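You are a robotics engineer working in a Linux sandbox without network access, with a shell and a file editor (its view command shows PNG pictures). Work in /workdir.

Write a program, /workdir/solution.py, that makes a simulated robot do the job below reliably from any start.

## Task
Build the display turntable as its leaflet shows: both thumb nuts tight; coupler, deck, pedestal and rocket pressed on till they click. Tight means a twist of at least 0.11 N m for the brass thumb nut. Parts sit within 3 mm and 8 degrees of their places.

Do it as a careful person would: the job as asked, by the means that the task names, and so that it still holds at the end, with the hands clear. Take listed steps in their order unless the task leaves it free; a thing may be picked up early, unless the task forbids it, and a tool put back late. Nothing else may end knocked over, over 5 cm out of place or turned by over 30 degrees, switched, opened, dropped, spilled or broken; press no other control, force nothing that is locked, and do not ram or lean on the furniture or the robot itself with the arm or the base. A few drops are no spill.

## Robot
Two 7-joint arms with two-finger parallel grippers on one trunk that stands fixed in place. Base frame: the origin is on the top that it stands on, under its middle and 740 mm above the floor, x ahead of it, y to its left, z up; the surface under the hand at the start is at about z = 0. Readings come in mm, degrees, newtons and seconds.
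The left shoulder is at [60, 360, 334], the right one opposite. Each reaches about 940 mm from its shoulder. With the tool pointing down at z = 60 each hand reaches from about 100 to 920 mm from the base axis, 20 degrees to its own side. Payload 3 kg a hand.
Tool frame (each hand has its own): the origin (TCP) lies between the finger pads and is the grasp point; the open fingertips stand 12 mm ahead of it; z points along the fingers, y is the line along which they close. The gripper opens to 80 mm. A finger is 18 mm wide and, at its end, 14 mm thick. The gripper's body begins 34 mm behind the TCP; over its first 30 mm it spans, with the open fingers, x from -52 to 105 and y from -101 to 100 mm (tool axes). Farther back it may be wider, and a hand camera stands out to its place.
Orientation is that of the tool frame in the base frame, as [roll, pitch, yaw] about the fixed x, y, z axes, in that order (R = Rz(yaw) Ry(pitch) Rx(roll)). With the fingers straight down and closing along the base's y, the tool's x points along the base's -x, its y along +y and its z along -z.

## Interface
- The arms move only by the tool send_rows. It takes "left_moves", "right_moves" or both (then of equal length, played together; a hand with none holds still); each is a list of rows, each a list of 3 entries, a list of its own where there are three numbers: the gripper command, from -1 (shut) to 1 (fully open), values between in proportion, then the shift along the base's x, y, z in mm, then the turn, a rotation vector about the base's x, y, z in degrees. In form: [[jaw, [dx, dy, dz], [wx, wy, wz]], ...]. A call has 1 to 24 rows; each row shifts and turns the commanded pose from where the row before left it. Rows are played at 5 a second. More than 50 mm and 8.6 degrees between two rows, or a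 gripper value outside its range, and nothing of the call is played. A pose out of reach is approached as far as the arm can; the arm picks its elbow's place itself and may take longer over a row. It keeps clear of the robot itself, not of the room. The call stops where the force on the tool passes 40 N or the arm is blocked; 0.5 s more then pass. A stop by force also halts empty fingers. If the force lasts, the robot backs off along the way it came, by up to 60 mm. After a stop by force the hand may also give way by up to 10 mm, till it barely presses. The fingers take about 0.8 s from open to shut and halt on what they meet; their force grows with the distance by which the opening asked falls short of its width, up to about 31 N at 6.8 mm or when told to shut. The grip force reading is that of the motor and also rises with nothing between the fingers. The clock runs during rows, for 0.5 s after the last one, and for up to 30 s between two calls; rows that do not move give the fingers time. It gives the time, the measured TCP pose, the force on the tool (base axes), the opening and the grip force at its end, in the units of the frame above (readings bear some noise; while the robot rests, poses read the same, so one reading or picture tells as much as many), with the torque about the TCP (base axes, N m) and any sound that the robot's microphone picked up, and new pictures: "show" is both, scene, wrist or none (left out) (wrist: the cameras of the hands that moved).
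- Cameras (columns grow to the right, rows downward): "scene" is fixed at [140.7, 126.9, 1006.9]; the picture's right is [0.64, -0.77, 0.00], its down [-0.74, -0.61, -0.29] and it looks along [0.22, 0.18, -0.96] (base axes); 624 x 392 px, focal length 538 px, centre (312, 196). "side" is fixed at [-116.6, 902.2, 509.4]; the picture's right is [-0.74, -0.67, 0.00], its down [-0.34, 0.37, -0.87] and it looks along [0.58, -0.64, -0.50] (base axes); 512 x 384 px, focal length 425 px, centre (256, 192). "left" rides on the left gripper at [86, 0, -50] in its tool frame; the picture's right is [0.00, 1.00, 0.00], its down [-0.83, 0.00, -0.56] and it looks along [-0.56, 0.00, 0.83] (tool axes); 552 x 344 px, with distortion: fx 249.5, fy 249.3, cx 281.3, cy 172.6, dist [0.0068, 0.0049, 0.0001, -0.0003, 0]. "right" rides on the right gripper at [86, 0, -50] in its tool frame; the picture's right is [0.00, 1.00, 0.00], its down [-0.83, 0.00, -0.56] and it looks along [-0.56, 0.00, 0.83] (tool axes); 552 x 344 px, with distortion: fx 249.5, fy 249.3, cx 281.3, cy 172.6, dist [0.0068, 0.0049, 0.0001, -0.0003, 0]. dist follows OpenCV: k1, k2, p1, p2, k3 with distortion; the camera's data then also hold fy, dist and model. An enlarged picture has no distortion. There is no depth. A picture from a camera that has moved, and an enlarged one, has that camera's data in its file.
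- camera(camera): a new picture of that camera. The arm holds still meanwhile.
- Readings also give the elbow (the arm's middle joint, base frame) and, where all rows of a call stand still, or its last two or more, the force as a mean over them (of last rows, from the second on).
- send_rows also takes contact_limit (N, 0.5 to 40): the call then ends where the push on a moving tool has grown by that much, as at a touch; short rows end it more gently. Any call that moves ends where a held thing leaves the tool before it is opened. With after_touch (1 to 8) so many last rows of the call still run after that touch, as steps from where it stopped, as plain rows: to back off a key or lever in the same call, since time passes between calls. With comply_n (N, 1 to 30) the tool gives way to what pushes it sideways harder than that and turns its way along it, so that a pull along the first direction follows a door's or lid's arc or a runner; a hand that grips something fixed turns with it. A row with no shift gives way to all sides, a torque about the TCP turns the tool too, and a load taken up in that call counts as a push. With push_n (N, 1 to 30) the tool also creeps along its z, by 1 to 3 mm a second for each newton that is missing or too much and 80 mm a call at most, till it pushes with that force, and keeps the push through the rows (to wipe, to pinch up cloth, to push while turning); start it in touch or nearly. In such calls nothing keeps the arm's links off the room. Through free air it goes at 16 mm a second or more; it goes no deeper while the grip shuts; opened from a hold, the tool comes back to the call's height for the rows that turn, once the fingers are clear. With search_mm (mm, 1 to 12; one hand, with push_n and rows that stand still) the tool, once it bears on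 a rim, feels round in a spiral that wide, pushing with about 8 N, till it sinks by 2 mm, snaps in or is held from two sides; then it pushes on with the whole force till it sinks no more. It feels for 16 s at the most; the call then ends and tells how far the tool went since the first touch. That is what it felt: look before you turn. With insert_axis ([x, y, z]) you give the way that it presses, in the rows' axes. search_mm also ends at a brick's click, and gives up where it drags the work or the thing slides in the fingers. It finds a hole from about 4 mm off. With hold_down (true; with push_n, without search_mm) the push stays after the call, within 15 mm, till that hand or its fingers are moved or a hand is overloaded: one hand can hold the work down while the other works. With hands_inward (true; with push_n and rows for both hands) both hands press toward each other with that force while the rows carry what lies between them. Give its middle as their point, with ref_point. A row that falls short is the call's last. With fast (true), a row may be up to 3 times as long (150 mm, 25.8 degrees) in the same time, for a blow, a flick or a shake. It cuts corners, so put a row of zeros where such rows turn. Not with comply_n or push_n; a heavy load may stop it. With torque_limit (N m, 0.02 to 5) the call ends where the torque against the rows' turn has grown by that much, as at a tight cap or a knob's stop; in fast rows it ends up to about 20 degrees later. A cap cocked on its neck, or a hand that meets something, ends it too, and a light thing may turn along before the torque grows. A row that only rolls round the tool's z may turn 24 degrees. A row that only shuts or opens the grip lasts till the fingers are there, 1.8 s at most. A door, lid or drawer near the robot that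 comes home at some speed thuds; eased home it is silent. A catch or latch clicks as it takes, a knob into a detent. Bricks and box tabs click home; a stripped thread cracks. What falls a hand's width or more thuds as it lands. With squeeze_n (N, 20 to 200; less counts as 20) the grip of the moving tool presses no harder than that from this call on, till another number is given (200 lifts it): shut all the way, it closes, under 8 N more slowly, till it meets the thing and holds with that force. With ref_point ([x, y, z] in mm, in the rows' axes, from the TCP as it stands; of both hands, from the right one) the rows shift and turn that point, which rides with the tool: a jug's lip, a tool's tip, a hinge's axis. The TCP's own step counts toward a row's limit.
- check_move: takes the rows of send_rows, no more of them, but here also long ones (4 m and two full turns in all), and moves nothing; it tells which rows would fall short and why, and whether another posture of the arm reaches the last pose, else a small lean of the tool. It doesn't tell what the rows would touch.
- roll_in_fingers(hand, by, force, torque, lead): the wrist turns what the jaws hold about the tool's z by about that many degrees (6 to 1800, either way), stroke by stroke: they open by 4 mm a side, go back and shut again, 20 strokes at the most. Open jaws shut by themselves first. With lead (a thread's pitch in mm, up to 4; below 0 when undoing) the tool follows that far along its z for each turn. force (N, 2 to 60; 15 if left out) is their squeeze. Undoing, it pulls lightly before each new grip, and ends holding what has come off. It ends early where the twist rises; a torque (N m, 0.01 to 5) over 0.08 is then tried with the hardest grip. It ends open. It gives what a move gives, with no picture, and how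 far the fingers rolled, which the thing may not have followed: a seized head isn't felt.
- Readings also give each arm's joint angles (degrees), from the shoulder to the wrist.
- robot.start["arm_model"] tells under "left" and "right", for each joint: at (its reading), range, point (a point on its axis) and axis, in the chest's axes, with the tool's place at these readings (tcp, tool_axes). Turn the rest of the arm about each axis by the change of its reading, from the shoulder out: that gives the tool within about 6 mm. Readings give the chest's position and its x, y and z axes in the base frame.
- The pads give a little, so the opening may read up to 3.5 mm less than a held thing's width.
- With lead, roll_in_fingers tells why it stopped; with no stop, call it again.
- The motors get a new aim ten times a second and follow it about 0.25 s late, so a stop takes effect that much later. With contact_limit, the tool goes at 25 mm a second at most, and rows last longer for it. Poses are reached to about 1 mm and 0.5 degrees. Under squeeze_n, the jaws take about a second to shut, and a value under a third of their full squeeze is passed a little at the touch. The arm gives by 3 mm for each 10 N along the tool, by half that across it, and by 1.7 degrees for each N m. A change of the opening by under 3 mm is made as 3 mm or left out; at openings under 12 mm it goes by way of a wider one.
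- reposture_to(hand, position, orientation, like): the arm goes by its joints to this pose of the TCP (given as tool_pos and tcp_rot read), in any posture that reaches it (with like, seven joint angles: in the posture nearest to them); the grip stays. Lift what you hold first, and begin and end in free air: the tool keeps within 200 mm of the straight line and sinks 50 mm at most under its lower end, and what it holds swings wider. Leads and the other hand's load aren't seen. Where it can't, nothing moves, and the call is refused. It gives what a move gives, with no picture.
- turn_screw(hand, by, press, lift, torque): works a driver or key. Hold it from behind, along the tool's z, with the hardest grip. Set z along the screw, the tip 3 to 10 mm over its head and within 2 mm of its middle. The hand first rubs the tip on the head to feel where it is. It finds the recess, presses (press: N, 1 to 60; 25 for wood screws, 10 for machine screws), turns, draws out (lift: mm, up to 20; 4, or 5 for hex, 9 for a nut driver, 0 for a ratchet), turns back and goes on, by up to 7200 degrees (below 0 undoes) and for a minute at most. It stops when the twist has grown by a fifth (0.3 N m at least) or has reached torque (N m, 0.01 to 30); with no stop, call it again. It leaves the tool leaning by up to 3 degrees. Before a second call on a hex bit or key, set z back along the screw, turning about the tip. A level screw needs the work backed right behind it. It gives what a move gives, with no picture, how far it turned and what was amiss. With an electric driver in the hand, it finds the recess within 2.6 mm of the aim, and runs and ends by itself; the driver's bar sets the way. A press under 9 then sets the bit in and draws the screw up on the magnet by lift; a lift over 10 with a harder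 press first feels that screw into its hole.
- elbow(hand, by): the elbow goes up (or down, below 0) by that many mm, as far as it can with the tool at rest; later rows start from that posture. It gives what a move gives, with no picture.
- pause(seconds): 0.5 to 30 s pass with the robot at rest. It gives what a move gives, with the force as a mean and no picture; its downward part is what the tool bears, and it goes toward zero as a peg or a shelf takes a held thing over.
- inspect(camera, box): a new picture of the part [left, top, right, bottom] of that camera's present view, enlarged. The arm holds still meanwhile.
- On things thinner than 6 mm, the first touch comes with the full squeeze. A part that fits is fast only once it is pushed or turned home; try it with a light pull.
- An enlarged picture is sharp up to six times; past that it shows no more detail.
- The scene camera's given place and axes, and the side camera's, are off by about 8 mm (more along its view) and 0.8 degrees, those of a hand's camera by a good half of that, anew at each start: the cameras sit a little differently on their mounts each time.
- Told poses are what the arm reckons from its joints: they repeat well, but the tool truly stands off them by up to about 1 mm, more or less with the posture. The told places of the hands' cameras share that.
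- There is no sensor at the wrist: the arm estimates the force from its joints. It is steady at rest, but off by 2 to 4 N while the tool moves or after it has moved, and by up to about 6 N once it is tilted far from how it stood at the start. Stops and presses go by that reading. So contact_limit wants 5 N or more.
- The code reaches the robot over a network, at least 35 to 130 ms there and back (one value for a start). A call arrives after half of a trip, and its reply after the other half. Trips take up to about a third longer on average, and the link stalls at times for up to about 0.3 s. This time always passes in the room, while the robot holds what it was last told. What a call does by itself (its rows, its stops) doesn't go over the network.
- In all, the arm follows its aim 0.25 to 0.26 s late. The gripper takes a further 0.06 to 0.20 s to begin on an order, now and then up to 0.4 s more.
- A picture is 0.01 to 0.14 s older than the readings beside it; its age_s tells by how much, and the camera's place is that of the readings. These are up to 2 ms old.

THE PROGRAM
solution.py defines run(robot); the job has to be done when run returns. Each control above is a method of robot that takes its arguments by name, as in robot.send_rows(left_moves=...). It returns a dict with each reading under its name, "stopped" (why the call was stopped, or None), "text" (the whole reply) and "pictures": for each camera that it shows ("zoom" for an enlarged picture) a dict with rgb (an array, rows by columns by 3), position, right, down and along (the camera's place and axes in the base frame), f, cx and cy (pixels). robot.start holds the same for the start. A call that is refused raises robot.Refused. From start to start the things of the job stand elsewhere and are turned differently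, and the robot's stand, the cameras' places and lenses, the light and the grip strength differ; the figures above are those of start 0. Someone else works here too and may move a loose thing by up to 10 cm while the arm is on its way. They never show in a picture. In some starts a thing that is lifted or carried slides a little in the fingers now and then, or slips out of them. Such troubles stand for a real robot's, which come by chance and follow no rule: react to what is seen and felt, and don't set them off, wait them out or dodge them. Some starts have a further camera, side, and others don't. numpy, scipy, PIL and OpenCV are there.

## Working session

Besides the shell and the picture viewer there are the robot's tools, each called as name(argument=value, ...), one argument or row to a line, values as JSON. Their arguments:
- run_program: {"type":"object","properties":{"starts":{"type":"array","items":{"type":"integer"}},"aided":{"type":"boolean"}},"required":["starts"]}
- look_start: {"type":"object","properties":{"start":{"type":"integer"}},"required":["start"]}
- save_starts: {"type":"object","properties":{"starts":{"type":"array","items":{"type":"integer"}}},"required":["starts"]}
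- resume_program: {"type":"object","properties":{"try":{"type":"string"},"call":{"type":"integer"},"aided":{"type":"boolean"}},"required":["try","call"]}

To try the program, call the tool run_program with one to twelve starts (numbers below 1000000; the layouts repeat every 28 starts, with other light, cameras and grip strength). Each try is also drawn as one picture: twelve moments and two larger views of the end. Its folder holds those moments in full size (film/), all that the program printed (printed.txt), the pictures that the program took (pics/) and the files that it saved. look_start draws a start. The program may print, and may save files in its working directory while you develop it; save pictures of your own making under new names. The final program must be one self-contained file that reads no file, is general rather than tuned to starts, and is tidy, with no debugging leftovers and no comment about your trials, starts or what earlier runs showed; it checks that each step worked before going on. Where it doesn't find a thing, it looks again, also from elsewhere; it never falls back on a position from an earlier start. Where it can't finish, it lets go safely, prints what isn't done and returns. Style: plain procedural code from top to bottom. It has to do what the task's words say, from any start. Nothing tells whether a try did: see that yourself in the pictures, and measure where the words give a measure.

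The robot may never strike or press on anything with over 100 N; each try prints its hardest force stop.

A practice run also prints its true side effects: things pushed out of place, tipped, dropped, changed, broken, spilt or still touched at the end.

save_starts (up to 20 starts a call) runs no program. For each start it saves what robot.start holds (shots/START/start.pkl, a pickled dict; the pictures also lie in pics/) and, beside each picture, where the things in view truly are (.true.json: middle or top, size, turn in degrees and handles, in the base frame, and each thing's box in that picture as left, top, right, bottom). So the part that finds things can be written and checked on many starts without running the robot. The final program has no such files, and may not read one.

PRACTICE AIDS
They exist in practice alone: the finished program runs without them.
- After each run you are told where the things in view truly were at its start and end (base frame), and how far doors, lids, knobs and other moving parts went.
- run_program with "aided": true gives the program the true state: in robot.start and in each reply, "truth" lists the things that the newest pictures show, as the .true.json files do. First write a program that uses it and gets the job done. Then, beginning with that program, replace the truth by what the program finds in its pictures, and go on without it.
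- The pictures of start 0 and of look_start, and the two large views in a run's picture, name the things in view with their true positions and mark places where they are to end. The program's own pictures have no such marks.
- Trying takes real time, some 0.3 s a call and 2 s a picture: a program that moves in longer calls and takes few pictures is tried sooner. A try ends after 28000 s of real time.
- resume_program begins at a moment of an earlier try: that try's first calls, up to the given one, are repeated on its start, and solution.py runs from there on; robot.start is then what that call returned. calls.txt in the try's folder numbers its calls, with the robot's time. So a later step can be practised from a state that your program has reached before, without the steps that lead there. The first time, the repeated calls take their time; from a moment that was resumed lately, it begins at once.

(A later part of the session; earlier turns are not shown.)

```bash
cd /workdir; cat src/e_search.py src/f_arm.py
```

```text
# ---------------------------------------------------------------- finding things by colour and outline

WOOD = np.array([170.0, 150.0, 112.0])
# Each colour as (log red/green, log blue/green, log brightness), less that of the wooden top: mean and spread.
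COLOURS = {
    "wood": ((0, 0, -0.1), (0.025, 0.04, 0.35)), "card": ((0.08, -0.08, -0.1), (0.02, 0.03, 0.25)),
    "brass": ((0.1, -0.45, -0.25), (0.07, 0.14, 0.45)), "black": ((-0.1, 0.21, -0.8), (0.05, 0.08, 0.33)),
    "white": ((-0.125, 0.23, 0.42), (0.035, 0.05, 0.25)), "teal": ((-0.25, 0.23, 0.05), (0.07, 0.06, 0.35)),
    "blue": ((-0.35, 0.68, -0.6), (0.16, 0.18, 0.4)), "red": ((0.7, 0.15, -0.7), (0.28, 0.14, 0.45)),
    "steel": ((-0.12, 0.23, -0.05), (0.06, 0.08, 0.14)),
}
CELL = 4
GROUND = np.stack(np.meshgrid(np.arange(0, 760, CELL), np.arange(-600, 920, CELL), 0.0, indexing="ij"), -1)[:, :, 0]


def white_balance(views):
    """The gains for red, green and blue that give the wooden top in these views its usual colour."""
    spots, samples = box(np.arange(130, 470, 5), np.arange(-200, 480, 5), [0]), []
    for view in views:
        pixels = np.int32(project(view, spots))
        samples.append(view.image[tuple(pixels[((pixels >= 0) & (pixels < view.size)).all(1)].T[::-1])])
    samples = np.vstack(samples) + 1
    tints = np.log(samples / samples[:, [1]])
    woody = np.ones(len(samples), bool)
    for limit in (0.15, 0.1, 0.07, 0.07):
        woody = norm(tints - np.median(tints[woody], axis=0), axis=1) < limit
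    return np.float32(WOOD / np.median(samples[woody], axis=0))


def on_level(view, pixel, height):
    """The point at this height that the pixel shows."""
    ray = view.camera[:3, :3] @ np.r_[(pixel - view.centre) / view.f, 1]
    return view.camera[:3, 3] + ray * (height - view.camera[2, 3]) / min(ray[2], -0.1)


def pixels_per_mm(view):
    return view.f / norm(on_level(view, view.size / 2, 0) - view.camera[:3, 3])


def read_colours(view):
    """Give the view, for each colour, a map of how surely each pixel has it."""
    logs = np.log((view.image + 6) / (WOOD + 6))
    tint, brightness = logs[..., [0, 2]] - logs[..., [1]], logs[..., 1]
    is_wood = np.float32(norm(tint, axis=2) < 0.11)
    level = cv2.GaussianBlur(brightness * is_wood, (0, 0), 25) / (cv2.GaussianBlur(is_wood, (0, 0), 25) + 0.01)
    features = np.dstack([tint, brightness - level])
    odds = {name: (1 + (((features - mean) / spread) ** 2).sum(2) / 6) ** -4.5 / np.prod(spread)
            for name, (mean, spread) in COLOURS.items()}
    total = sum(odds.values())
    view.colours = {name: np.float32(value / total) for name, value in odds.items()}
    for name in ("blue", "brass"):  # a long patch of these colours is a lead of another kit
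        _, labels, patches, _ = cv2.connectedComponentsWithStats(np.uint8(view.colours[name] > 0.3))
        view.colours[name][(patches[:, 2:4].max(1)[labels] > 75 * pixels_per_mm(view)) & (labels > 0)] = 0
    view.clear = np.ones(is_wood.shape, np.float32)
    for shape, pose in view.screens:
        block_out(view, shape, pose)


def block_out(view, shape, pose):
    """Leave out of the search what this shape covers in the view."""
    view.clear[cv2.dilate(painted(view, shape, pose, [None, *COLOURS], view.size), np.ones((5, 5))) > 0] = 0


def bare_wood(views, spots):
    """For a grid of spots on the top: how surely some view shows bare wood there, or -1 where none sees it."""
    return np.max([cv2.remap(np.where(view.clear > 0, view.colours["wood"], -1), np.float32(project(view, spots)), None,
                             cv2.INTER_NEAREST, borderValue=-1) for view in views], axis=0)


def find_leaflets(views, behind):
    """The leaning sheets farther off than `behind`: each hides a wide block of the top, with wood before and beside it."""
    wood = bare_wood(views, GROUND)
    deep, wide = 40 // CELL, 420 // CELL
    pattern = np.full((deep + 4, wide + 8), 3, np.float32)
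    pattern[:4], pattern[4:, 4:-4] = 1, -0.8
    score = cv2.matchTemplate(np.where(wood < 0, 0, 2 * wood - 1), pattern / abs(pattern).sum(), cv2.TM_CCORR)
    score[:int(behind / CELL)] = 0
    leaflets = []
    while score.max() > 0.45:
        row, column = np.unravel_index(score.argmax(), score.shape)
        score[:, max(0, column - wide):column + wide] = 0
        pose = frame(GROUND[row + 4, column + 4] + (94, 208, 0), (0, 0, -90))
        leaflets.append(thing_at("leaflet", fit(views, SHAPES["leaflet"], pose, np.array([3, 3, 0, 0, 0, 3]), 8)[0]))
    return leaflets


def thing_at(name, pose, sureness=1.0, shape=None):
    return SimpleNamespace(name=name, shape=shape or SHAPES[name], pose=pose, sureness=sureness)


def middle_of(thing):
    return moved(thing.pose, thing.shape.middle)


def window(image, corner, size):
    return cv2.warpAffine(image, np.float32([[1, 0, -corner[0]], [0, 1, -corner[1]]]), tuple(map(int, size)), flags=cv2.INTER_NEAREST)


def match(view, shape, pose, colour, reach):
    """Slide the shape's coloured picture over the view. Gives the overlap (0 to 1) and the pose at the best place."""
    middle = moved(pose, shape.middle)
    scale = view.f / max(moved(inv(view.camera), middle)[2], 40)
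    rim, reach = int(max(2, (2.5 + 0.04 * shape.radius) * scale)), int(reach * scale) + 1
    pixels = np.clip(project(view, moved(pose, shape.corners)), -reach - 150, view.size + reach + 150)
    corner = np.int32(pixels.min(0)) - rim - 1
    size = np.int32(pixels.max(0)) + rim + 2 - corner
    names = sorted({name for name, _ in shape.solids if name})
    canvas = painted(view, shape, pose, names, size, corner)
    clear = window(view.clear, corner - reach, size + 2 * reach)

    def total(name, mask):
        share = clear * window(view.colours[name], corner - reach, size + 2 * reach) if name else clear
        return cv2.matchTemplate(share, np.float32(mask), cv2.TM_CCORR)

    seen = total(None, canvas > 0)
    around = (cv2.dilate(canvas, cv2.getStructuringElement(cv2.MORPH_ELLIPSE, (2 * rim + 1,) * 2)) > 0) & (canvas == 0)
    common = sum(total(name, canvas == k + 1) for k, name in enumerate(names))
    least = (0.9 if shape.radius < 70 else 0.6) * np.count_nonzero(canvas)
    overlap = common / (np.maximum(seen, least) + total(colour, around) + 1) * (seen > 0.8 * least)
    _, best, _, place = cv2.minMaxLoc(overlap)
    return best, frame(on_level(view, project(view, middle) + place - reach, middle[2]) - middle) @ pose


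def settled(shape, pose, floor):
    return raised(pose, floor - moved(pose, shape.corners)[:, 2].min())


def ways_to_lie(name):
    """The poses in which the thing can rest, with its middle over the origin."""
    shape, known = SHAPES[name], KINDS[name]
    poses = []
    for tilt, roll in known.rests:
        span = 360 if tilt % 180 else 360 / known.symmetry if known.symmetry else 1
        for yaw in np.arange(0, span, np.clip(600 / shape.radius, 8, 20)):
            poses.append(settled(shape, spin(yaw) @ frame(turn=(0, tilt, 0)) @ spin(roll) @ frame(-shape.middle), 0))
    return poses


def floor_at(view, pixel, things):
    """The height of what a loose part seen at this pixel would rest on."""
    heights = [0.0]
    for thing in things:
        for half_x, half_y, height in KINDS[thing.name].tops:
            x, y, _ = abs(moved(inv(thing.pose), on_level(view, pixel, thing.pose[2, 3] + height + 8)))
            if x < half_x and y < half_y:
                heights.append(thing.pose[2, 3] + height)
    return max(heights)


def shrunk(view, scale):
    """The colour maps of the view at a smaller size."""
    small = {name: cv2.resize(image, None, fx=scale, fy=scale, interpolation=cv2.INTER_AREA)
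             for name, image in [*view.colours.items(), (None, view.clear)]}
    return SimpleNamespace(camera=view.camera, f=view.f * scale, centre=(view.centre + 0.5) * scale - 0.5,
                           size=np.array(small[None].shape[::-1]), clear=small[None], colours=small)


def guesses(view, name, shape, supports):
    """The thing in those poses in which it would explain a patch of its colour in this view."""
    colour, poses = KINDS[name].colour, ways_to_lie(name)
    view = shrunk(view, min(1, 20 / (shape.radius * pixels_per_mm(view))))
    radius = shape.radius * pixels_per_mm(view)
    blurred = cv2.GaussianBlur(view.colours[colour] * view.clear, (0, 0), 0.25 * radius)
    peaks = (blurred >= cv2.dilate(blurred, np.ones((int(1.4 * radius) | 1,) * 2))) & (blurred > 0.15)
    for pixel in np.argwhere(peaks)[np.argsort(-blurred[peaks])][:14, ::-1]:
        floor, tries = floor_at(view, pixel, supports) * UP, []
        for pose in poses:
            middle = moved(pose, shape.middle)
            pose = frame(on_level(view, pixel, (middle + floor)[2]) - middle) @ pose
            tries.append(match(view, shape, pose, colour, 0.8 * shape.radius))
        tries.sort(key=lambda entry: -entry[0])
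        for overlap, pose in tries[:3]:
            if overlap > max(0.3, 0.9 * tries[0][0]):
                for reach in (0.3, 0.1):
                    pose = match(view, shape, pose, colour, reach * shape.radius)[1]
                yield thing_at(name, pose, overlap, shape)


def judged(views, thing):
    """The thing, fitted anew to the views that show it, with how sure that is (0 to 1)."""
    shape, known, middle = thing.shape, KINDS[thing.name], middle_of(thing)
    views = [view for view in views if (abs(project(view, middle) - view.size / 2) < view.size / 2).all()] or views
    turn = 8 if known.symmetry or abs(thing.pose[2, 2]) < 0.99 else 0
    pose, share = fit(views, shape, thing.pose, np.array([3, 3, 0, 0, 0, turn]), 2 + 0.04 * shape.radius)
    overlaps = [match(view, shape, pose, known.colour, 1)[0] for view in views]
    wood = bare_wood(views, ring(shape.radius + 6, 0, middle)[None])
    standing = 1 if moved(pose, shape.corners)[:, 2].min() > 3 else min(1, 4 * np.mean(wood > 0.5))
    return changed(thing, pose=pose, share=share, sureness=standing * share * sum(overlaps) / max(1, np.count_nonzero(overlaps)))


def explained(view, thing, others):
    """Whether the others already account for most of the coloured patch where the thing is seen."""
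    own, *taken = (painted(view, each.shape, each.pose, [KINDS[thing.name].colour], view.size) for each in [thing, *others])
    taken = cv2.dilate(np.max([0 * own, *taken], axis=0), np.ones((3, 3)))
    return taken[own > 0].sum() >= 0.55 * own.sum()


def detect(views, shapes, known=()):
    """The things of these kinds (name: shape) that the views show besides the known ones, the surest first."""
    found = [(judged([view], guess), view) for name, shape in shapes.items() for view in views
             for guess in guesses(view, name, shape, known) if not explained(view, guess, known)]
    things = []
    for thing, view in sorted(found, key=lambda entry: -entry[0].sureness):
        if thing.sureness > 0.2 and not explained(view, thing, [*known, *things]):
            things.append(judged(views, thing))
    return sorted([thing for thing in things if thing.sureness > 0.2], key=lambda thing: -thing.sureness)


def in_sight(view, thing, others):
    """Whether the view would show nearly all of the thing."""
    points = moved(thing.pose, thing.shape.corners)
    clear = cv2.remap(view.clear, np.float32(project(view, points))[None], None, cv2.INTER_NEAREST)[0] > 0
    for other in others:
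        if other is not thing and clear.mean() > 0.85:
            clear &= ~hidden(other.shape, moved(inv(other.pose), points + 0.5 * UP), moved(inv(other.pose), view.camera[:3, 3]))
    return clear.mean() > 0.85


# ---------------------------------------------------------------- the left arm: postures and the room round it

SHOULDER = np.array([60.0, 360.0, 334.0])
SIGNS = np.array([-1, 1, -1, 1, -1, 1, -1])
LIMITS = np.array([(-164, 164), (-99, 99), (-164, 164), (6, 174), (-164, 164), (-33, 179), (-209, 119)])
UPPER_ARM, FOREARM, ELBOW_OFFSET, WRIST_OFFSET, HAND_LENGTH = 316, 384, 82.5, 88, 207
HAND_BOXES = np.array([[(-26, -104, -60), (26, 104, -32)], [(-34, -104, -110), (34, 104, -60)], [(70, -18, -82), (108, 18, -38)],
                       [(-54, -18, -90), (-28, 18, -46)], [(30, -18, -110), (90, 18, -60)]])
HAND_CORNERS = np.vstack([box(*corners.T) for corners in np.r_[HAND_BOXES, finger_boxes(40)]])
HAND_BALLS = np.array([(0, y, z, 28) for y in (-75, -25, 25, 75) for z in (-62, -88)]
                      + [(88, 0, -52, 17), (-40, 0, -68, 18), (0, 15, -8, 17), (0, -15, -8, 17)])
# What the arm keeps clear of: its own base, the trunk and the base of the right arm, as (x, y, z, radius).
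FIXED_BALLS = np.array([(60, 360, 0, 106), (60, 360, 40, 106), (60, 360, 85, 100), (60, 360, 130, 100), (-20, 360, 44, 103),
                        (60, 360, 174, 85), (60, 360, 214, 85), (30, 0, 20, 62), (30, 0, 100, 62)]
                       + [(30, 0, z, 24) for z in range(160, 900, 40)] + [(60, -360, z, 110) for z in range(0, 700, 100)])
LOW_HOVER, HOVER, LOW_TRAVEL, TRAVEL = 45, 70, 105, 175
WIDE_OPEN, CRAMPED = 80, -6


def cheapest(options):
    return min((option for option in options if option and option.cost < np.inf), key=lambda option: option.cost, default=None)


def angle_round(axis, a, b):
    return np.degrees(np.arctan2((np.cross(a, b) * axis).sum(-1), (a * b).sum(-1)))


def links(joints):
    """For rows of joint angles: the seven joint axes, the elbow, the wrist and the tool's pose."""
    angles = np.radians(joints * SIGNS).T[..., None]
    axes = [np.array([0.0, 1.0, 0.0]), UP + np.zeros((len(joints), 3))]
    for angle in angles[:6]:
        axes.append(axes[-2] * np.cos(angle) + np.cross(axes[-1], axes[-2]) * np.sin(angle))
    upper, hinge, fore, pitch, z = axes[3:]
    outward = np.cross(pitch, z)
    x = outward * np.cos(angles[6]) + np.cross(z, outward) * np.sin(angles[6])
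    elbow = SHOULDER + UPPER_ARM * upper + ELBOW_OFFSET * np.cross(hinge, upper)
    wrist = elbow + FOREARM * fore - ELBOW_OFFSET * np.cross(hinge, fore)
    tool = np.tile(np.eye(4), (len(joints), 1, 1))
    tool[:, :3] = np.stack([x, np.cross(z, x), z, wrist + HAND_LENGTH * z - WRIST_OFFSET * outward], 2)
    return np.stack(axes[1:], 1), elbow, wrist, tool


def postures(pose):
    """Rows of joint angles that put the tool at this pose, a few for each angle of the last joint."""
    last, branch, side = np.array(np.meshgrid(np.arange(*LIMITS[6], 4), (1, -1), (1, -1))).reshape(3, -1, 1)
    x, y, z, at = pose[:3].T
    outward = np.cos(np.radians(last)) * x + np.sin(np.radians(last)) * y
    pitch, reach = np.cross(z, outward), at - HAND_LENGTH * z + WRIST_OFFSET * outward - SHOULDER
    a, b, c = np.hypot(UPPER_ARM, ELBOW_OFFSET), np.hypot(FOREARM, ELBOW_OFFSET), norm(reach, axis=1, keepdims=True)
    along, slant = reach / c, (reach / c * pitch).sum(1, keepdims=True)
    with np.errstate(invalid="ignore", divide="ignore"):
        at_wrist = np.arccos((b * b + c * c - a * a) / (2 * b * c)) + np.arctan2(ELBOW_OFFSET, FOREARM)
        at_shoulder = np.arccos((a * a + c * c - b * b) / (2 * a * c)) + np.arctan2(ELBOW_OFFSET, UPPER_ARM)
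        share, across = -slant / np.tan(at_wrist) / np.sqrt(1 - slant ** 2), unit(pitch - slant * along)
        across = share * across + branch * np.sqrt(1 - share ** 2) * np.cross(along, across)
        fore, upper = np.cos(at_wrist) * along + np.sin(at_wrist) * across, np.cos(at_shoulder) * along - np.sin(at_shoulder) * across
        hinge, swing = np.cross(along, across), side * unit(np.cross(UP, upper))
        joints = SIGNS * np.c_[angle_round(UP, np.array([0, 1, 0]), swing), angle_round(swing, UP, upper),
                               angle_round(upper, swing, hinge), angle_round(hinge, upper, fore), angle_round(fore, hinge, pitch),
                               angle_round(pitch, fore, z), -last]
        return joints[((joints > LIMITS[:, 0]) & (joints < LIMITS[:, 1])).all(1)]


def follow(joints, pose):
    """Where rows of joint angles end up when the tool moves on to a nearby pose, and whether each gets there."""
    start = joints
    for _ in range(3):
        axes, elbow, wrist, tool = links(joints)
        pivots = np.stack([SHOULDER + 0 * elbow] * 3 + [elbow, wrist, wrist, tool[:, :3, 3]], 1)
        slopes = np.concatenate([np.cross(axes, tool[:, None, :3, 3] - pivots), 200 * axes], 2) * SIGNS[:, None]
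        error = np.c_[pose[:3, 3] - tool[:, :3, 3], 100 * np.cross(tool[:, :3, :3], pose[None, :3, :3], axis=1).sum(2)]
        step = slopes @ np.linalg.solve(slopes.transpose(0, 2, 1) @ slopes + 20 * np.eye(6), error[..., None])
        joints = joints + np.degrees(step[..., 0])
    return joints, (norm(error, axis=1) < 3) & (abs(joints - start).max(1) < 35)


def balls(centres, radii):
    return np.dstack([np.stack(centres, 1), np.tile(radii, (len(centres[0]), 1))])


def arm_room(joints, around, travelling=False, carried=None):
    """For rows of joint angles: how far (mm, or degrees) the arm stays from its limits, from itself and from what is around.

    The robot wants more room when it is travelling by its joints. The hand counts against the things
    around only where `carried` gives the points of its load (which may be none).
    """
    axes, elbow, wrist, tool = links(joints)
    _, swing, upper, hinge, fore, pitch, z = axes.transpose(1, 0, 2)
    flange = tool[:, :3, 3] - HAND_LENGTH * z
    shoulder = balls([SHOULDER + 35 * swing - 70 * UP] + [SHOULDER + d * swing for d in (-65, 0, 65)]
                     + [SHOULDER + d * upper for d in (70, 130, 190)], [77] * 7)
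    lower_arm = balls([elbow + d * hinge for d in (-55, 55)] + [wrist - d * fore for d in (310, 260, 210)], [55] * 5)
    wrist = balls([wrist - d * fore - 80 * pitch for d in (160, 110, 60)] + [wrist + d * pitch for d in (-75, -30, 15)]
                  + [flange + d * z for d in (-35, 15, 65)], [30, 30, 30, 36, 36, 70, 36, 36, 36])
    hand = np.r_[HAND_BALLS, np.zeros((0, 4)) if carried is None else np.c_[carried, np.full(len(carried), 3)]]
    hand = balls([tool[:, :3] @ np.r_[ball[:3], 1] for ball in hand], hand[:, 3])

    def gaps(a, b):
        return (norm(a[:, :, None, :3] - b[:, None, :, :3], axis=3) - a[:, :, None, 3] - b[:, None, :, 3]).min((1, 2))

    def from_obstacles(a):
        return (np.minimum(around.tree.query(a[..., :3], distance_upper_bound=135)[0], a[..., 2]) - a[..., 3]).min(1) - 25

    far = np.hstack([wrist, hand])
    return np.min([np.minimum(joints - LIMITS[:, 0], LIMITS[:, 1] - joints).min(1) * 2 - 6 - 6 * travelling,
                   gaps(far, shoulder) - 25 * travelling, gaps(np.hstack([lower_arm, far]), FIXED_BALLS[None]) - 7 * travelling,
                   from_obstacles(lower_arm) - 40, from_obstacles(wrist if carried is None else far),
                   abs(joints[:, None] - around.refused).max(2).min(1) - 20 * travelling], axis=0)


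def hand_room(points, pose, opening, heights=(0,)):
    """How far the hand stays from these points, at this pose and at these heights above it."""
    boxes = np.r_[HAND_BOXES, finger_boxes(opening)]
    corners = moved(pose, HAND_CORNERS)
    points = points[((points > corners.min(0) - 12) & (points < corners.max(0) + (12, 12, 12 + max(heights)))).all(1)]
    points = np.vstack([points - height * UP for height in heights])
    points = moved(inv(pose), points[points[:, 2] > corners[:, 2].min() - 12])
    outside = np.maximum(boxes[:, None, 0] - points, points - boxes[:, None, 1])
    return norm(np.maximum(outside, 0), axis=2).min(initial=12)


def lowest_of_hand(pose):
    return moved(pose, HAND_CORNERS)[:, 2].min()


def posture_cost(joints, room, around):
    return (0.15 * abs(joints[:, 2]) + 0.03 * abs(joints - around.joints).sum(1) + np.maximum(0, 15 - room)
            + 4 * np.maximum(0, 3 - room) + np.where(room > CRAMPED, 0, np.inf))


def walk(joints, room, poses, around):
    """Follow these tool poses from rows of joint angles; yields each pose with the rows that get there and their least room."""
    for pose in poses:
        joints, reached = follow(joints, pose)
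        room = np.where(reached, np.minimum(room, arm_room(joints, around)), -np.inf)
        yield pose, joints, room


def way_down(pose, around, turns=(), least=LOW_HOVER):
    """The best way to come down on this tool pose and to turn there: the posture to start from, the place to hover, the cost."""
    joints = postures(pose)
    room = np.where(abs(joints[:, 2]) < 120, arm_room(joints, around), -np.inf) if len(joints) else np.zeros(0)
    joints, room, options = joints[room > CRAMPED], room[room > CRAMPED], []
    if not len(joints):
        return None
    for _, _, room in walk(joints, room, [pose @ spin(turn) for turn in turns], around):
        pass
    least, most = max(least, LOW_TRAVEL - pose[2, 3]), max(least, TRAVEL - pose[2, 3])
    *_, (low, joints, room) = walk(joints, room, [raised(pose, share * least) for share in (0.5, 1)], around)
    outward = unit((pose[:3, 3] - SHOULDER) * (1 - UP))
    for detour, step in ((0, (most - least) / 3 * UP), (12, 35 * outward + 20 * UP)):
        if room.max() > CRAMPED and not any(option.cost < 50 for option in options):
            for entry, start, left in walk(joints, room, [frame(k * step) @ low for k in range(4)], around):
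                cost = posture_cost(start, np.minimum(left, arm_room(start, around, travelling=True)), around)
                cost += detour + 0.15 * max(0, TRAVEL - entry[2, 3])
                if detour and hand_room(around.points, entry, WIDE_OPEN) < 10:
                    break
                hover = raised(pose, min(HOVER, (low if detour else entry)[2, 3] - pose[2, 3]))
                options.append(SimpleNamespace(cost=cost.min(), joints=start[cost.argmin()], pose=pose, hover=hover))
    return cheapest(options)


def between(start, goal):
    return np.linspace(start, goal, int(abs(goal - start).max() / 4) + 2)


def route(goal, around, carried):
    """Postures to go through, joint by joint, so that the arm and its load stay clear."""
    def room(joints):
        return arm_room(np.array(joints), around, True, carried).min()

    start, chance = around.joints, np.random.default_rng(len(around.refused))
    least = min(0, room([start, goal])) - 2
    detours = [[]] + [[np.clip(start + (goal - start) * chance.uniform(0.1, 0.9) + chance.normal(0, spread, 7) * (1, 1, 0.5, 1, 1, 1, 1),
                               LIMITS[:, 0] + 8, LIMITS[:, 1] - 8)] for spread in np.linspace(5, 45, 400)]
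    for detour in detours:
        stops = [start, *detour, goal]
        if room(stops) > least and all(room(between(a, b)) > least for a, b in zip(stops, stops[1:])):
            return [joints for a, b in zip(stops, stops[1:]) for joints in legs(a, b)]
    raise RuntimeError("there is no clear way for the arm")


def legs(start, goal):
    """Cut a joint move into pieces over which the tool goes nearly straight."""
    path = links(between(start, goal))[3][:, :3, 3]
    off_line = norm(np.cross(path - path[0], unit(path[-1] - path[0])), axis=1).max()
    if max(off_line, norm(path - path[0], axis=1).max() - norm(path[-1] - path[0])) < 130 and path[:, 2].min() > path[[0, -1], 2].min() - 30:
        return [goal]
    return legs(start, (start + goal) / 2) + legs((start + goal) / 2, goal)
```

```bash
cd /workdir; cat src/g_planning.py src/h_motion.py
```

```text
# ---------------------------------------------------------------- choosing grasps and places

PAD = 3.5
# How the open fingers stand round a grip: their gap, how far they stay short of it, and how far aside. All but the first are for
# tight places; from aside, one finger shoves the part to the middle.
STANCES = [SimpleNamespace(gap=gap, short=short, aside=aside)
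           for gap, short, aside in ((9, 0, 0), (5, 0, 0), (6, 4, 0), (6, 7, 0), (6, 0, 12), (6, 0, -12), (6, 0, 23), (6, 0, -23))]
RISE = (0, 10, 20, 32, 45, 58, HOVER)


def joints_now(cell):
    return np.array(cell.now["left_joint angles"], float)


def surroundings(cell, without=None):
    """Everything that stands on the top, as points. For the arm's checks they are thinned out, and tall things get a wide berth."""
    points = np.vstack([-999 * UP] + [moved(thing.pose, thing.shape.skin) for thing in cell.things if thing is not without])
    coarse = np.vstack([points] + [points[points[:, 2] > 120] + shift for shift in box((-25,), (-30, 30), (20,))])
    return SimpleNamespace(points=points, tree=cKDTree(np.unique((coarse / 14).round(), axis=0) * 14), known={},
                           joints=joints_now(cell), refused=np.array(cell.refused))


def approach(cell, around, pose, opening):
    """How to bring the hand down on this pose with the fingers so far open, or None."""
    key = (pose * [20, 20, 20, 2] + 0.001).round().astype(int).tobytes(), opening
    if key not in around.known:
        room = hand_room(around.points, pose, opening, RISE)
        way = around.known[key] = way_down(pose, around) if room > 1.5 else None
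        if way:
            failures = sum(distance < 12 and angle < 12 for distance, angle in (apart(pose, other) for other in cell.failed))
            way.cost += max(0, 12 - room) + 4 * max(0, 4 - room) + 80 * failures
    return around.known[key]


def slant_of(hold):
    """How far the fingers lean from the axis of a part that they hold; `hold` is the part's pose in the tool frame."""
    return 180 - lean_of(hold)


def grasp_groups(thing, stance):
    """The ways to take the thing, the most natural first: (cost, grip, hold, tool poses that differ only in yaw)."""
    lean, axis, groups = lean_of(thing.pose), thing.pose[:3, 2], []
    for number, place in enumerate(KINDS[thing.name].grips):
        place = changed(place, opening=place.width + stance.gap + 2 * abs(stance.aside), release=place.width + 7, aside=stance.aside)
        if place.closing:
            ways = [[thing.pose[:3, :3] @ place.closing]]
        elif abs(axis[2]) > 0.99:
            ways = [[(thing.pose @ spin(turn))[:3, 1] for turn in range(0, 360, 15 if stance is STANCES[0] else 9)]]
        else:
            ways = [[np.cross(UP, axis)], [np.cross(axis, UP)]]
        lifts = (0, 2, 4) if 45 < lean < 135 else (0,)
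        for each, (rank, height), lift, pitch in product(ways, enumerate(place.heights), lifts, range(-45, 61, 5)):
            if abs(unit(each[0])[2]) < 0.15 and place.opening <= WIDE_OPEN and (abs(pitch) >= 30 or not stance.short):
                cost = abs(pitch) + 4 * rank + 2 * lift + (0 if place.mounts else 5) + number
                groups.append((cost, place, moved(thing.pose, (*place.at, height)) + lift * UP, pitch, each))
    own = moved(thing.pose, thing.shape.skin)
    for cost, place, middle, pitch, ways in sorted(groups, key=lambda group: group[0]):
        in_hand = frame((stance.short * np.sign(pitch), 0, 0), (0, 180 + pitch, 0)) @ frame((0, 0, -PAD))
        poses = [frame(middle, (0, 0, np.degrees(np.arctan2(-x, y)))) @ in_hand for x, y, _ in ways]
        hold = inv(poses[0]) @ thing.pose
        # The pads' grooves would twist a round part that leans only a little from them.
        grooved = not place.closing and 3 < min(slant_of(hold), 180 - slant_of(hold)) < 28
        if not grooved and lowest_of_hand(poses[0]) > 1.8:
            poses = [pose @ frame((0, stance.aside, 0)) for pose in poses if hand_room(own, pose, place.width + 2.5) > 0.6]
            if poses:
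                yield cost, place, hold, poses


def hold_at(pose, place, thing):
    """The thing's pose in the tool frame once the fingers have shut on it from this tool pose."""
    return frame((0, place.aside, 0)) @ inv(pose) @ thing.pose


def plan_mount(cell, around, name, seat, hold, opening):
    """How to bring a part that is held so onto its seat, turned in whichever way suits the arm."""
    seats = [seat @ spin(turn) for turn in np.arange(0, 360, 360 / (KINDS[name].symmetry or 24))]
    ways = [(approach(cell, around, cell.plinth.pose @ seat @ inv(hold), opening), seat) for seat in seats]
    return cheapest(changed(way, seat=seat) for way, seat in ways if way)


def plan_direct(cell, thing, seat, stance=STANCES[0]):
    """The best grasp from which the thing can go straight onto its seat."""
    around, best = surroundings(cell, thing), None
    for cost, place, hold, poses in grasp_groups(thing, stance):
        if best and 2 * cost + 25 > best.cost:
            break
        for pose in poses if place.mounts and slant_of(hold) <= KINDS[thing.name].most_slant else ():
            way = approach(cell, around, pose, place.opening)
            onward = way and plan_mount(cell, around, thing.name, seat, hold_at(pose, place, thing), place.release)
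            if onward:
                best = cheapest([best, changed(way, cost=2 * cost + way.cost + onward.cost, grip=place, slant=slant_of(hold), direct=True)])
    return best


def set_down_pose(thing, hold):
    """A tool pose over the origin that stands the held thing up, or else lays it on its side, or else puts it back as it lay."""
    upright, tool = np.degrees(np.arctan2(hold[0, 2], -hold[2, 2])), thing.pose @ inv(hold)
    rests = [] if thing.name == "rocket" or abs(hold[1, 2]) > 0.3 else [0, 90] if lean_of(thing.pose) > 135 else [0]
    ideals = [(upright - np.copysign(rest, upright), rest) for rest in rests]
    options = [(ideal - np.copysign(left, ideal), rest, 2 * (left + rest)) for ideal, rest in ideals for left in np.arange(0, 21, 2.5)]
    for pitch, rest, cost in options + [(np.degrees(np.arctan2(tool[2, 0], -tool[2, 2])), lean_of(thing.pose), 250 * (thing.name != "rocket"))]:
        pose = pointing_down((0, 0, 0), 0, pitch)
        corners, middle = moved(pose @ hold, thing.shape.corners), moved(pose @ hold, thing.shape.middle)
        pose = frame((-middle[0], -middle[1], -corners[:, 2].min())) @ pose
        if -46 < pitch < 62 and lowest_of_hand(pose) > 1.5:
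            return SimpleNamespace(pose=pose, rest=rest, cost=cost, radius=norm((corners - middle)[:, :2], axis=1).max())
    return None


def free_spots(cell, around, near, radius):
    """Places on the bare top, well within the arm's reach, with room for a thing of this radius."""
    taken = cv2.medianBlur(cell.wood, 5) < 0.4
    rows, columns = np.int32(np.round((around.points[:, :2] - GROUND[0, 0, :2]) / CELL)).T
    taken[np.clip(rows, 0, taken.shape[0] - 1), np.clip(columns, 0, taken.shape[1] - 1)] = True
    room = cv2.distanceTransform(np.uint8(~taken), cv2.DIST_L2, 5) * CELL - radius
    reach = norm(GROUND[..., :2] - SHOULDER[:2], axis=2)
    cost = 0.06 * norm(GROUND - near, axis=2) - np.minimum(room, 50) + 0.5 * np.maximum(0, 320 - reach)
    cost[(room < 10) | (reach < 220) | (reach > 660) | (GROUND[..., 0] < 130)] = np.inf
    for _ in range(8):
        if cost.min() < np.inf:
            spot = GROUND.reshape(-1, 3)[cost.argmin()]
            cost[norm(GROUND - spot, axis=2) < 45] = np.inf
            yield spot


def plan_set_down(cell, thing, hold, opening, seat):
    """Where and how to put the held thing down so that it can be taken again for its seat."""
    around, stand, options = surroundings(cell, thing), set_down_pose(thing, hold), []
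    others = [other for other in cell.things if other is not thing]
    for spot in free_spots(cell, around, middle_of(thing), stand.radius) if stand else ():
        ways = filter(None, (approach(cell, around, frame(spot, (0, 0, yaw)) @ stand.pose, opening) for yaw in range(0, 360, 24)))
        for way in sorted(ways, key=lambda way: way.cost)[:15 if stand.rest > 45 else 3 if KINDS[thing.name].symmetry else 1]:
            pose = way.pose @ hold
            if stand.rest < 10:
                pose = settled(thing.shape, frame(pose[:3, 3], (0, 0, np.degrees(np.arctan2(pose[1, 0], pose[0, 0])))), 0)
            onward = plan_direct(changed(cell, things=others), thing_at(thing.name, pose), seat)
            options.append(changed(way, result=pose, radius=stand.radius, onward=onward))
            if onward or stand.rest > 45 and thing.name != "rocket":
                return options[-1]
    return options[0] if options else None


def plan_shift(cell, thing, stance):
    """The best grasp for putting the thing down anew."""
    around, best = surroundings(cell, thing), None
    for cost, place, hold, poses in grasp_groups(thing, stance):
        if best and cost + 10 > best.cost:
            break
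        stand = set_down_pose(thing, hold)
        for way in filter(None, (approach(cell, around, pose, place.opening) for pose in poses)) if stand else ():
            best = cheapest([best, changed(way, cost=cost + stand.cost + way.cost, grip=place, direct=False)])
    return best


def plan_grasp(cell, thing, seat):
    """The grasp to take next: one for the seat if there is a good one, else one for putting the thing down anew."""
    direct = plan_direct(cell, thing, seat)
    if direct and direct.slant <= KINDS[thing.name].easy_slant:
        return direct
    best = None
    for rank, stance in enumerate(STANCES):
        if not best or best.cost > 130 + 10 * rank:
            shift = plan_shift(cell, thing, stance)
            best = cheapest([best, shift and changed(shift, cost=shift.cost + 10 * rank)])
    if best and direct:
        down = plan_set_down(cell, thing, hold_at(best.pose, best.grip, thing), best.grip.release, seat)
        return best if down and down.onward and down.onward.slant < direct.slant - 8 else direct
    return best or direct


def plan_strokes(cell, nut):
    """The widest sweep of the wrist over the nut at this pose, and the way down to where each stroke starts."""
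    around = surroundings(cell)
    at = nut[:3, 3] + (KINDS["nut"].grips[0].heights[0] + PAD) * UP
    yaws = np.arange(0, 360, 12)
    rooms = np.array([hand_room(around.points, pointing_down(at + (NUT_TIGHT - nut[2, 3]) * UP, yaw), 27) for yaw in yaws])
    best = None
    for sweep, (k, yaw) in product((120, 96, 72, 48, 24), enumerate(yaws)):
        room, pose, cost = rooms[np.arange(k - sweep // 12, k + 1)].min(), pointing_down(at, yaw), 6000 / sweep
        if room > 1.5 and not (best and cost + 10 > best.cost):
            way = way_down(pose, around, range(24, sweep + 1, 24))
            best = cheapest([best, way and changed(way, cost=cost + way.cost + 8 * max(0, 5 - room), sweep=sweep)])
    return best


# ---------------------------------------------------------------- moving

STILL = (0, 0, 0)
PARKING_PLACE = (400, -500, 425)


def call(cell, control, **arguments):
    """Use one of the robot's controls, keep what it reads and hears, and notice a part that has got away."""
    try:
        reply = getattr(cell.robot, control)(**arguments)
    except cell.robot.Refused as refusal:
        raise RuntimeError(f"{control} was refused: {refusal}") from refusal
    cell.now.update(reply)
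    cell.heard += reply["text"].partition("heard:")[2].partition("\n")[0]
    cell.at_rest = control in ("pause", "inspect")
    log_call(cell, control, arguments, reply)  #dbg
    if cell.held and ("left the tool" in reply["text"] or cell.now["left_opening"] < cell.held.grip.width - 4.5):
        name, cell.held, cell.stale = cell.held.name, None, True
        raise RuntimeError(f"the {name} has slipped out of the fingers")
    return reply


def tool_now(cell, hand="left"):
    turn = Rotation.from_euler("xyz", cell.now[hand + "_tcp_rot"], degrees=True)
    return frame(cell.now[hand + "_tool_pos"], turn.as_rotvec(degrees=True))


def row(opening, shift=STILL, turn=STILL):
    return [float(np.clip(opening / 40 - 1, -1, 1)), [float(v) for v in shift], [float(v) for v in turn]]


def play(cell, rows, **options):
    """Play these rows with the left hand; tells whether it was not stopped."""
    return not any(call(cell, "send_rows", left_moves=rows[k:k + 24], **options)["stopped"] for k in range(0, len(rows), 24))


def set_jaws(cell, opening):
    if abs(opening - cell.opening) > 1:
        cell.opening = opening
        play(cell, [row(opening)])


def move(cell, pose, step=30, touch=None):
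    """Go straight to the pose; with `touch`, stop at a push of so many newtons. Tells whether the hand got there."""
    shift, turn = pose[:3, 3] - cell.aim[:3, 3], turn_of(pose @ inv(cell.aim))
    if norm(shift) < 0.01 and norm(turn) < 0.01:
        return True
    count = int(max(norm(shift) / step, norm(turn) / 7)) + 1
    played = play(cell, [row(cell.opening, shift / count, turn / count)] * count, **({"contact_limit": touch} if touch else {}))
    distance, angle = apart(tool_now(cell), pose)
    arrived = played and distance < 3 and angle < 2.5
    cell.aim = pose if arrived else tool_now(cell)
    log("   off aim", vec(tool_now(cell) @ inv(frame(pose[:3, 3]) @ frame(turn=turn_of(pose))))[3:], tool_now(cell)[:3, 3] - pose[:3, 3], arrived)  #dbg
    return arrived


def push(cell, force, **options):
    """Bear straight down with this force."""
    play(cell, [row(cell.opening)] * 4, push_n=force, insert_axis=[0, 0, -1], **options)
    cell.aim = tool_now(cell)


def load_points(cell):
    """A few points of what the hand holds, in the tool frame."""
    if not cell.held:
        return np.zeros((0, 3))
    corners = cell.held.shape.corners
    return moved(cell.held.hold, corners[::max(1, len(corners) // 24)])


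def swing(cell, joints, halvings=4):
    """One move by the joints. With a load the robot refuses moves that tilt it on the way, so these are cut in halves."""
    pose = links(joints[None])[3][0]
    orientation = Rotation.from_matrix(pose[:3, :3]).as_euler("xyz", degrees=True)
    try:
        call(cell, "reposture_to", hand="left", position=pose[:3, 3].tolist(), orientation=orientation.tolist(), like=joints.tolist())
    except RuntimeError as trouble:
        log("refused", joints_now(cell).round(), joints.round(), halvings, trouble)  #dbg
        if not isinstance(trouble.__cause__, cell.robot.Refused):
            raise
        if not (halvings and cell.held):
            cell.refused.append(joints)
            raise
        swing(cell, (joints_now(cell) + joints) / 2, halvings - 1)
        return swing(cell, joints, halvings - 1)
    distance, angle = apart(tool_now(cell), pose)
    cell.aim = cell.entry = cell.hover = pose if distance < 3 else tool_now(cell)
    if distance > 20 or angle > 10:
        raise RuntimeError("the arm has stopped short")


def travel(cell, goal):
    """Take the arm through free air to this posture."""
    for joints in route(goal, surroundings(cell), load_points(cell)):
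        swing(cell, joints)


def hover_over(cell, way):
    cell.goal = way.pose
    travel(cell, way.joints)
    cell.hover = way.hover
    if not move(cell, way.hover):
        raise RuntimeError("the hand can't get over its goal")


def lift(cell):
    """Go straight up, slowly at first, to the height at which the hand hovered."""
    for height, step in ((min(cell.aim[2, 3] + 16, cell.hover[2, 3]), 6), (cell.hover[2, 3], 20)):
        if height > cell.aim[2, 3] + 2:
            move(cell, raised(cell.aim, height - cell.aim[2, 3]), step)


def leave(cell):
    """Go up and out the way the hand came."""
    lift(cell)
    move(cell, cell.entry, step=20)


def park_right_hand(cell):
    """Take the right hand, which is not needed, up and out of the way."""
    shift = PARKING_PLACE - tool_now(cell, "right")[:3, 3] - 90 * UP
    count = int(norm(shift) / 40) + 1
    call(cell, "send_rows", right_moves=[row(WIDE_OPEN, 30 * UP)] * 3)
    call(cell, "send_rows", right_moves=[row(WIDE_OPEN, shift / count)] * count)
```

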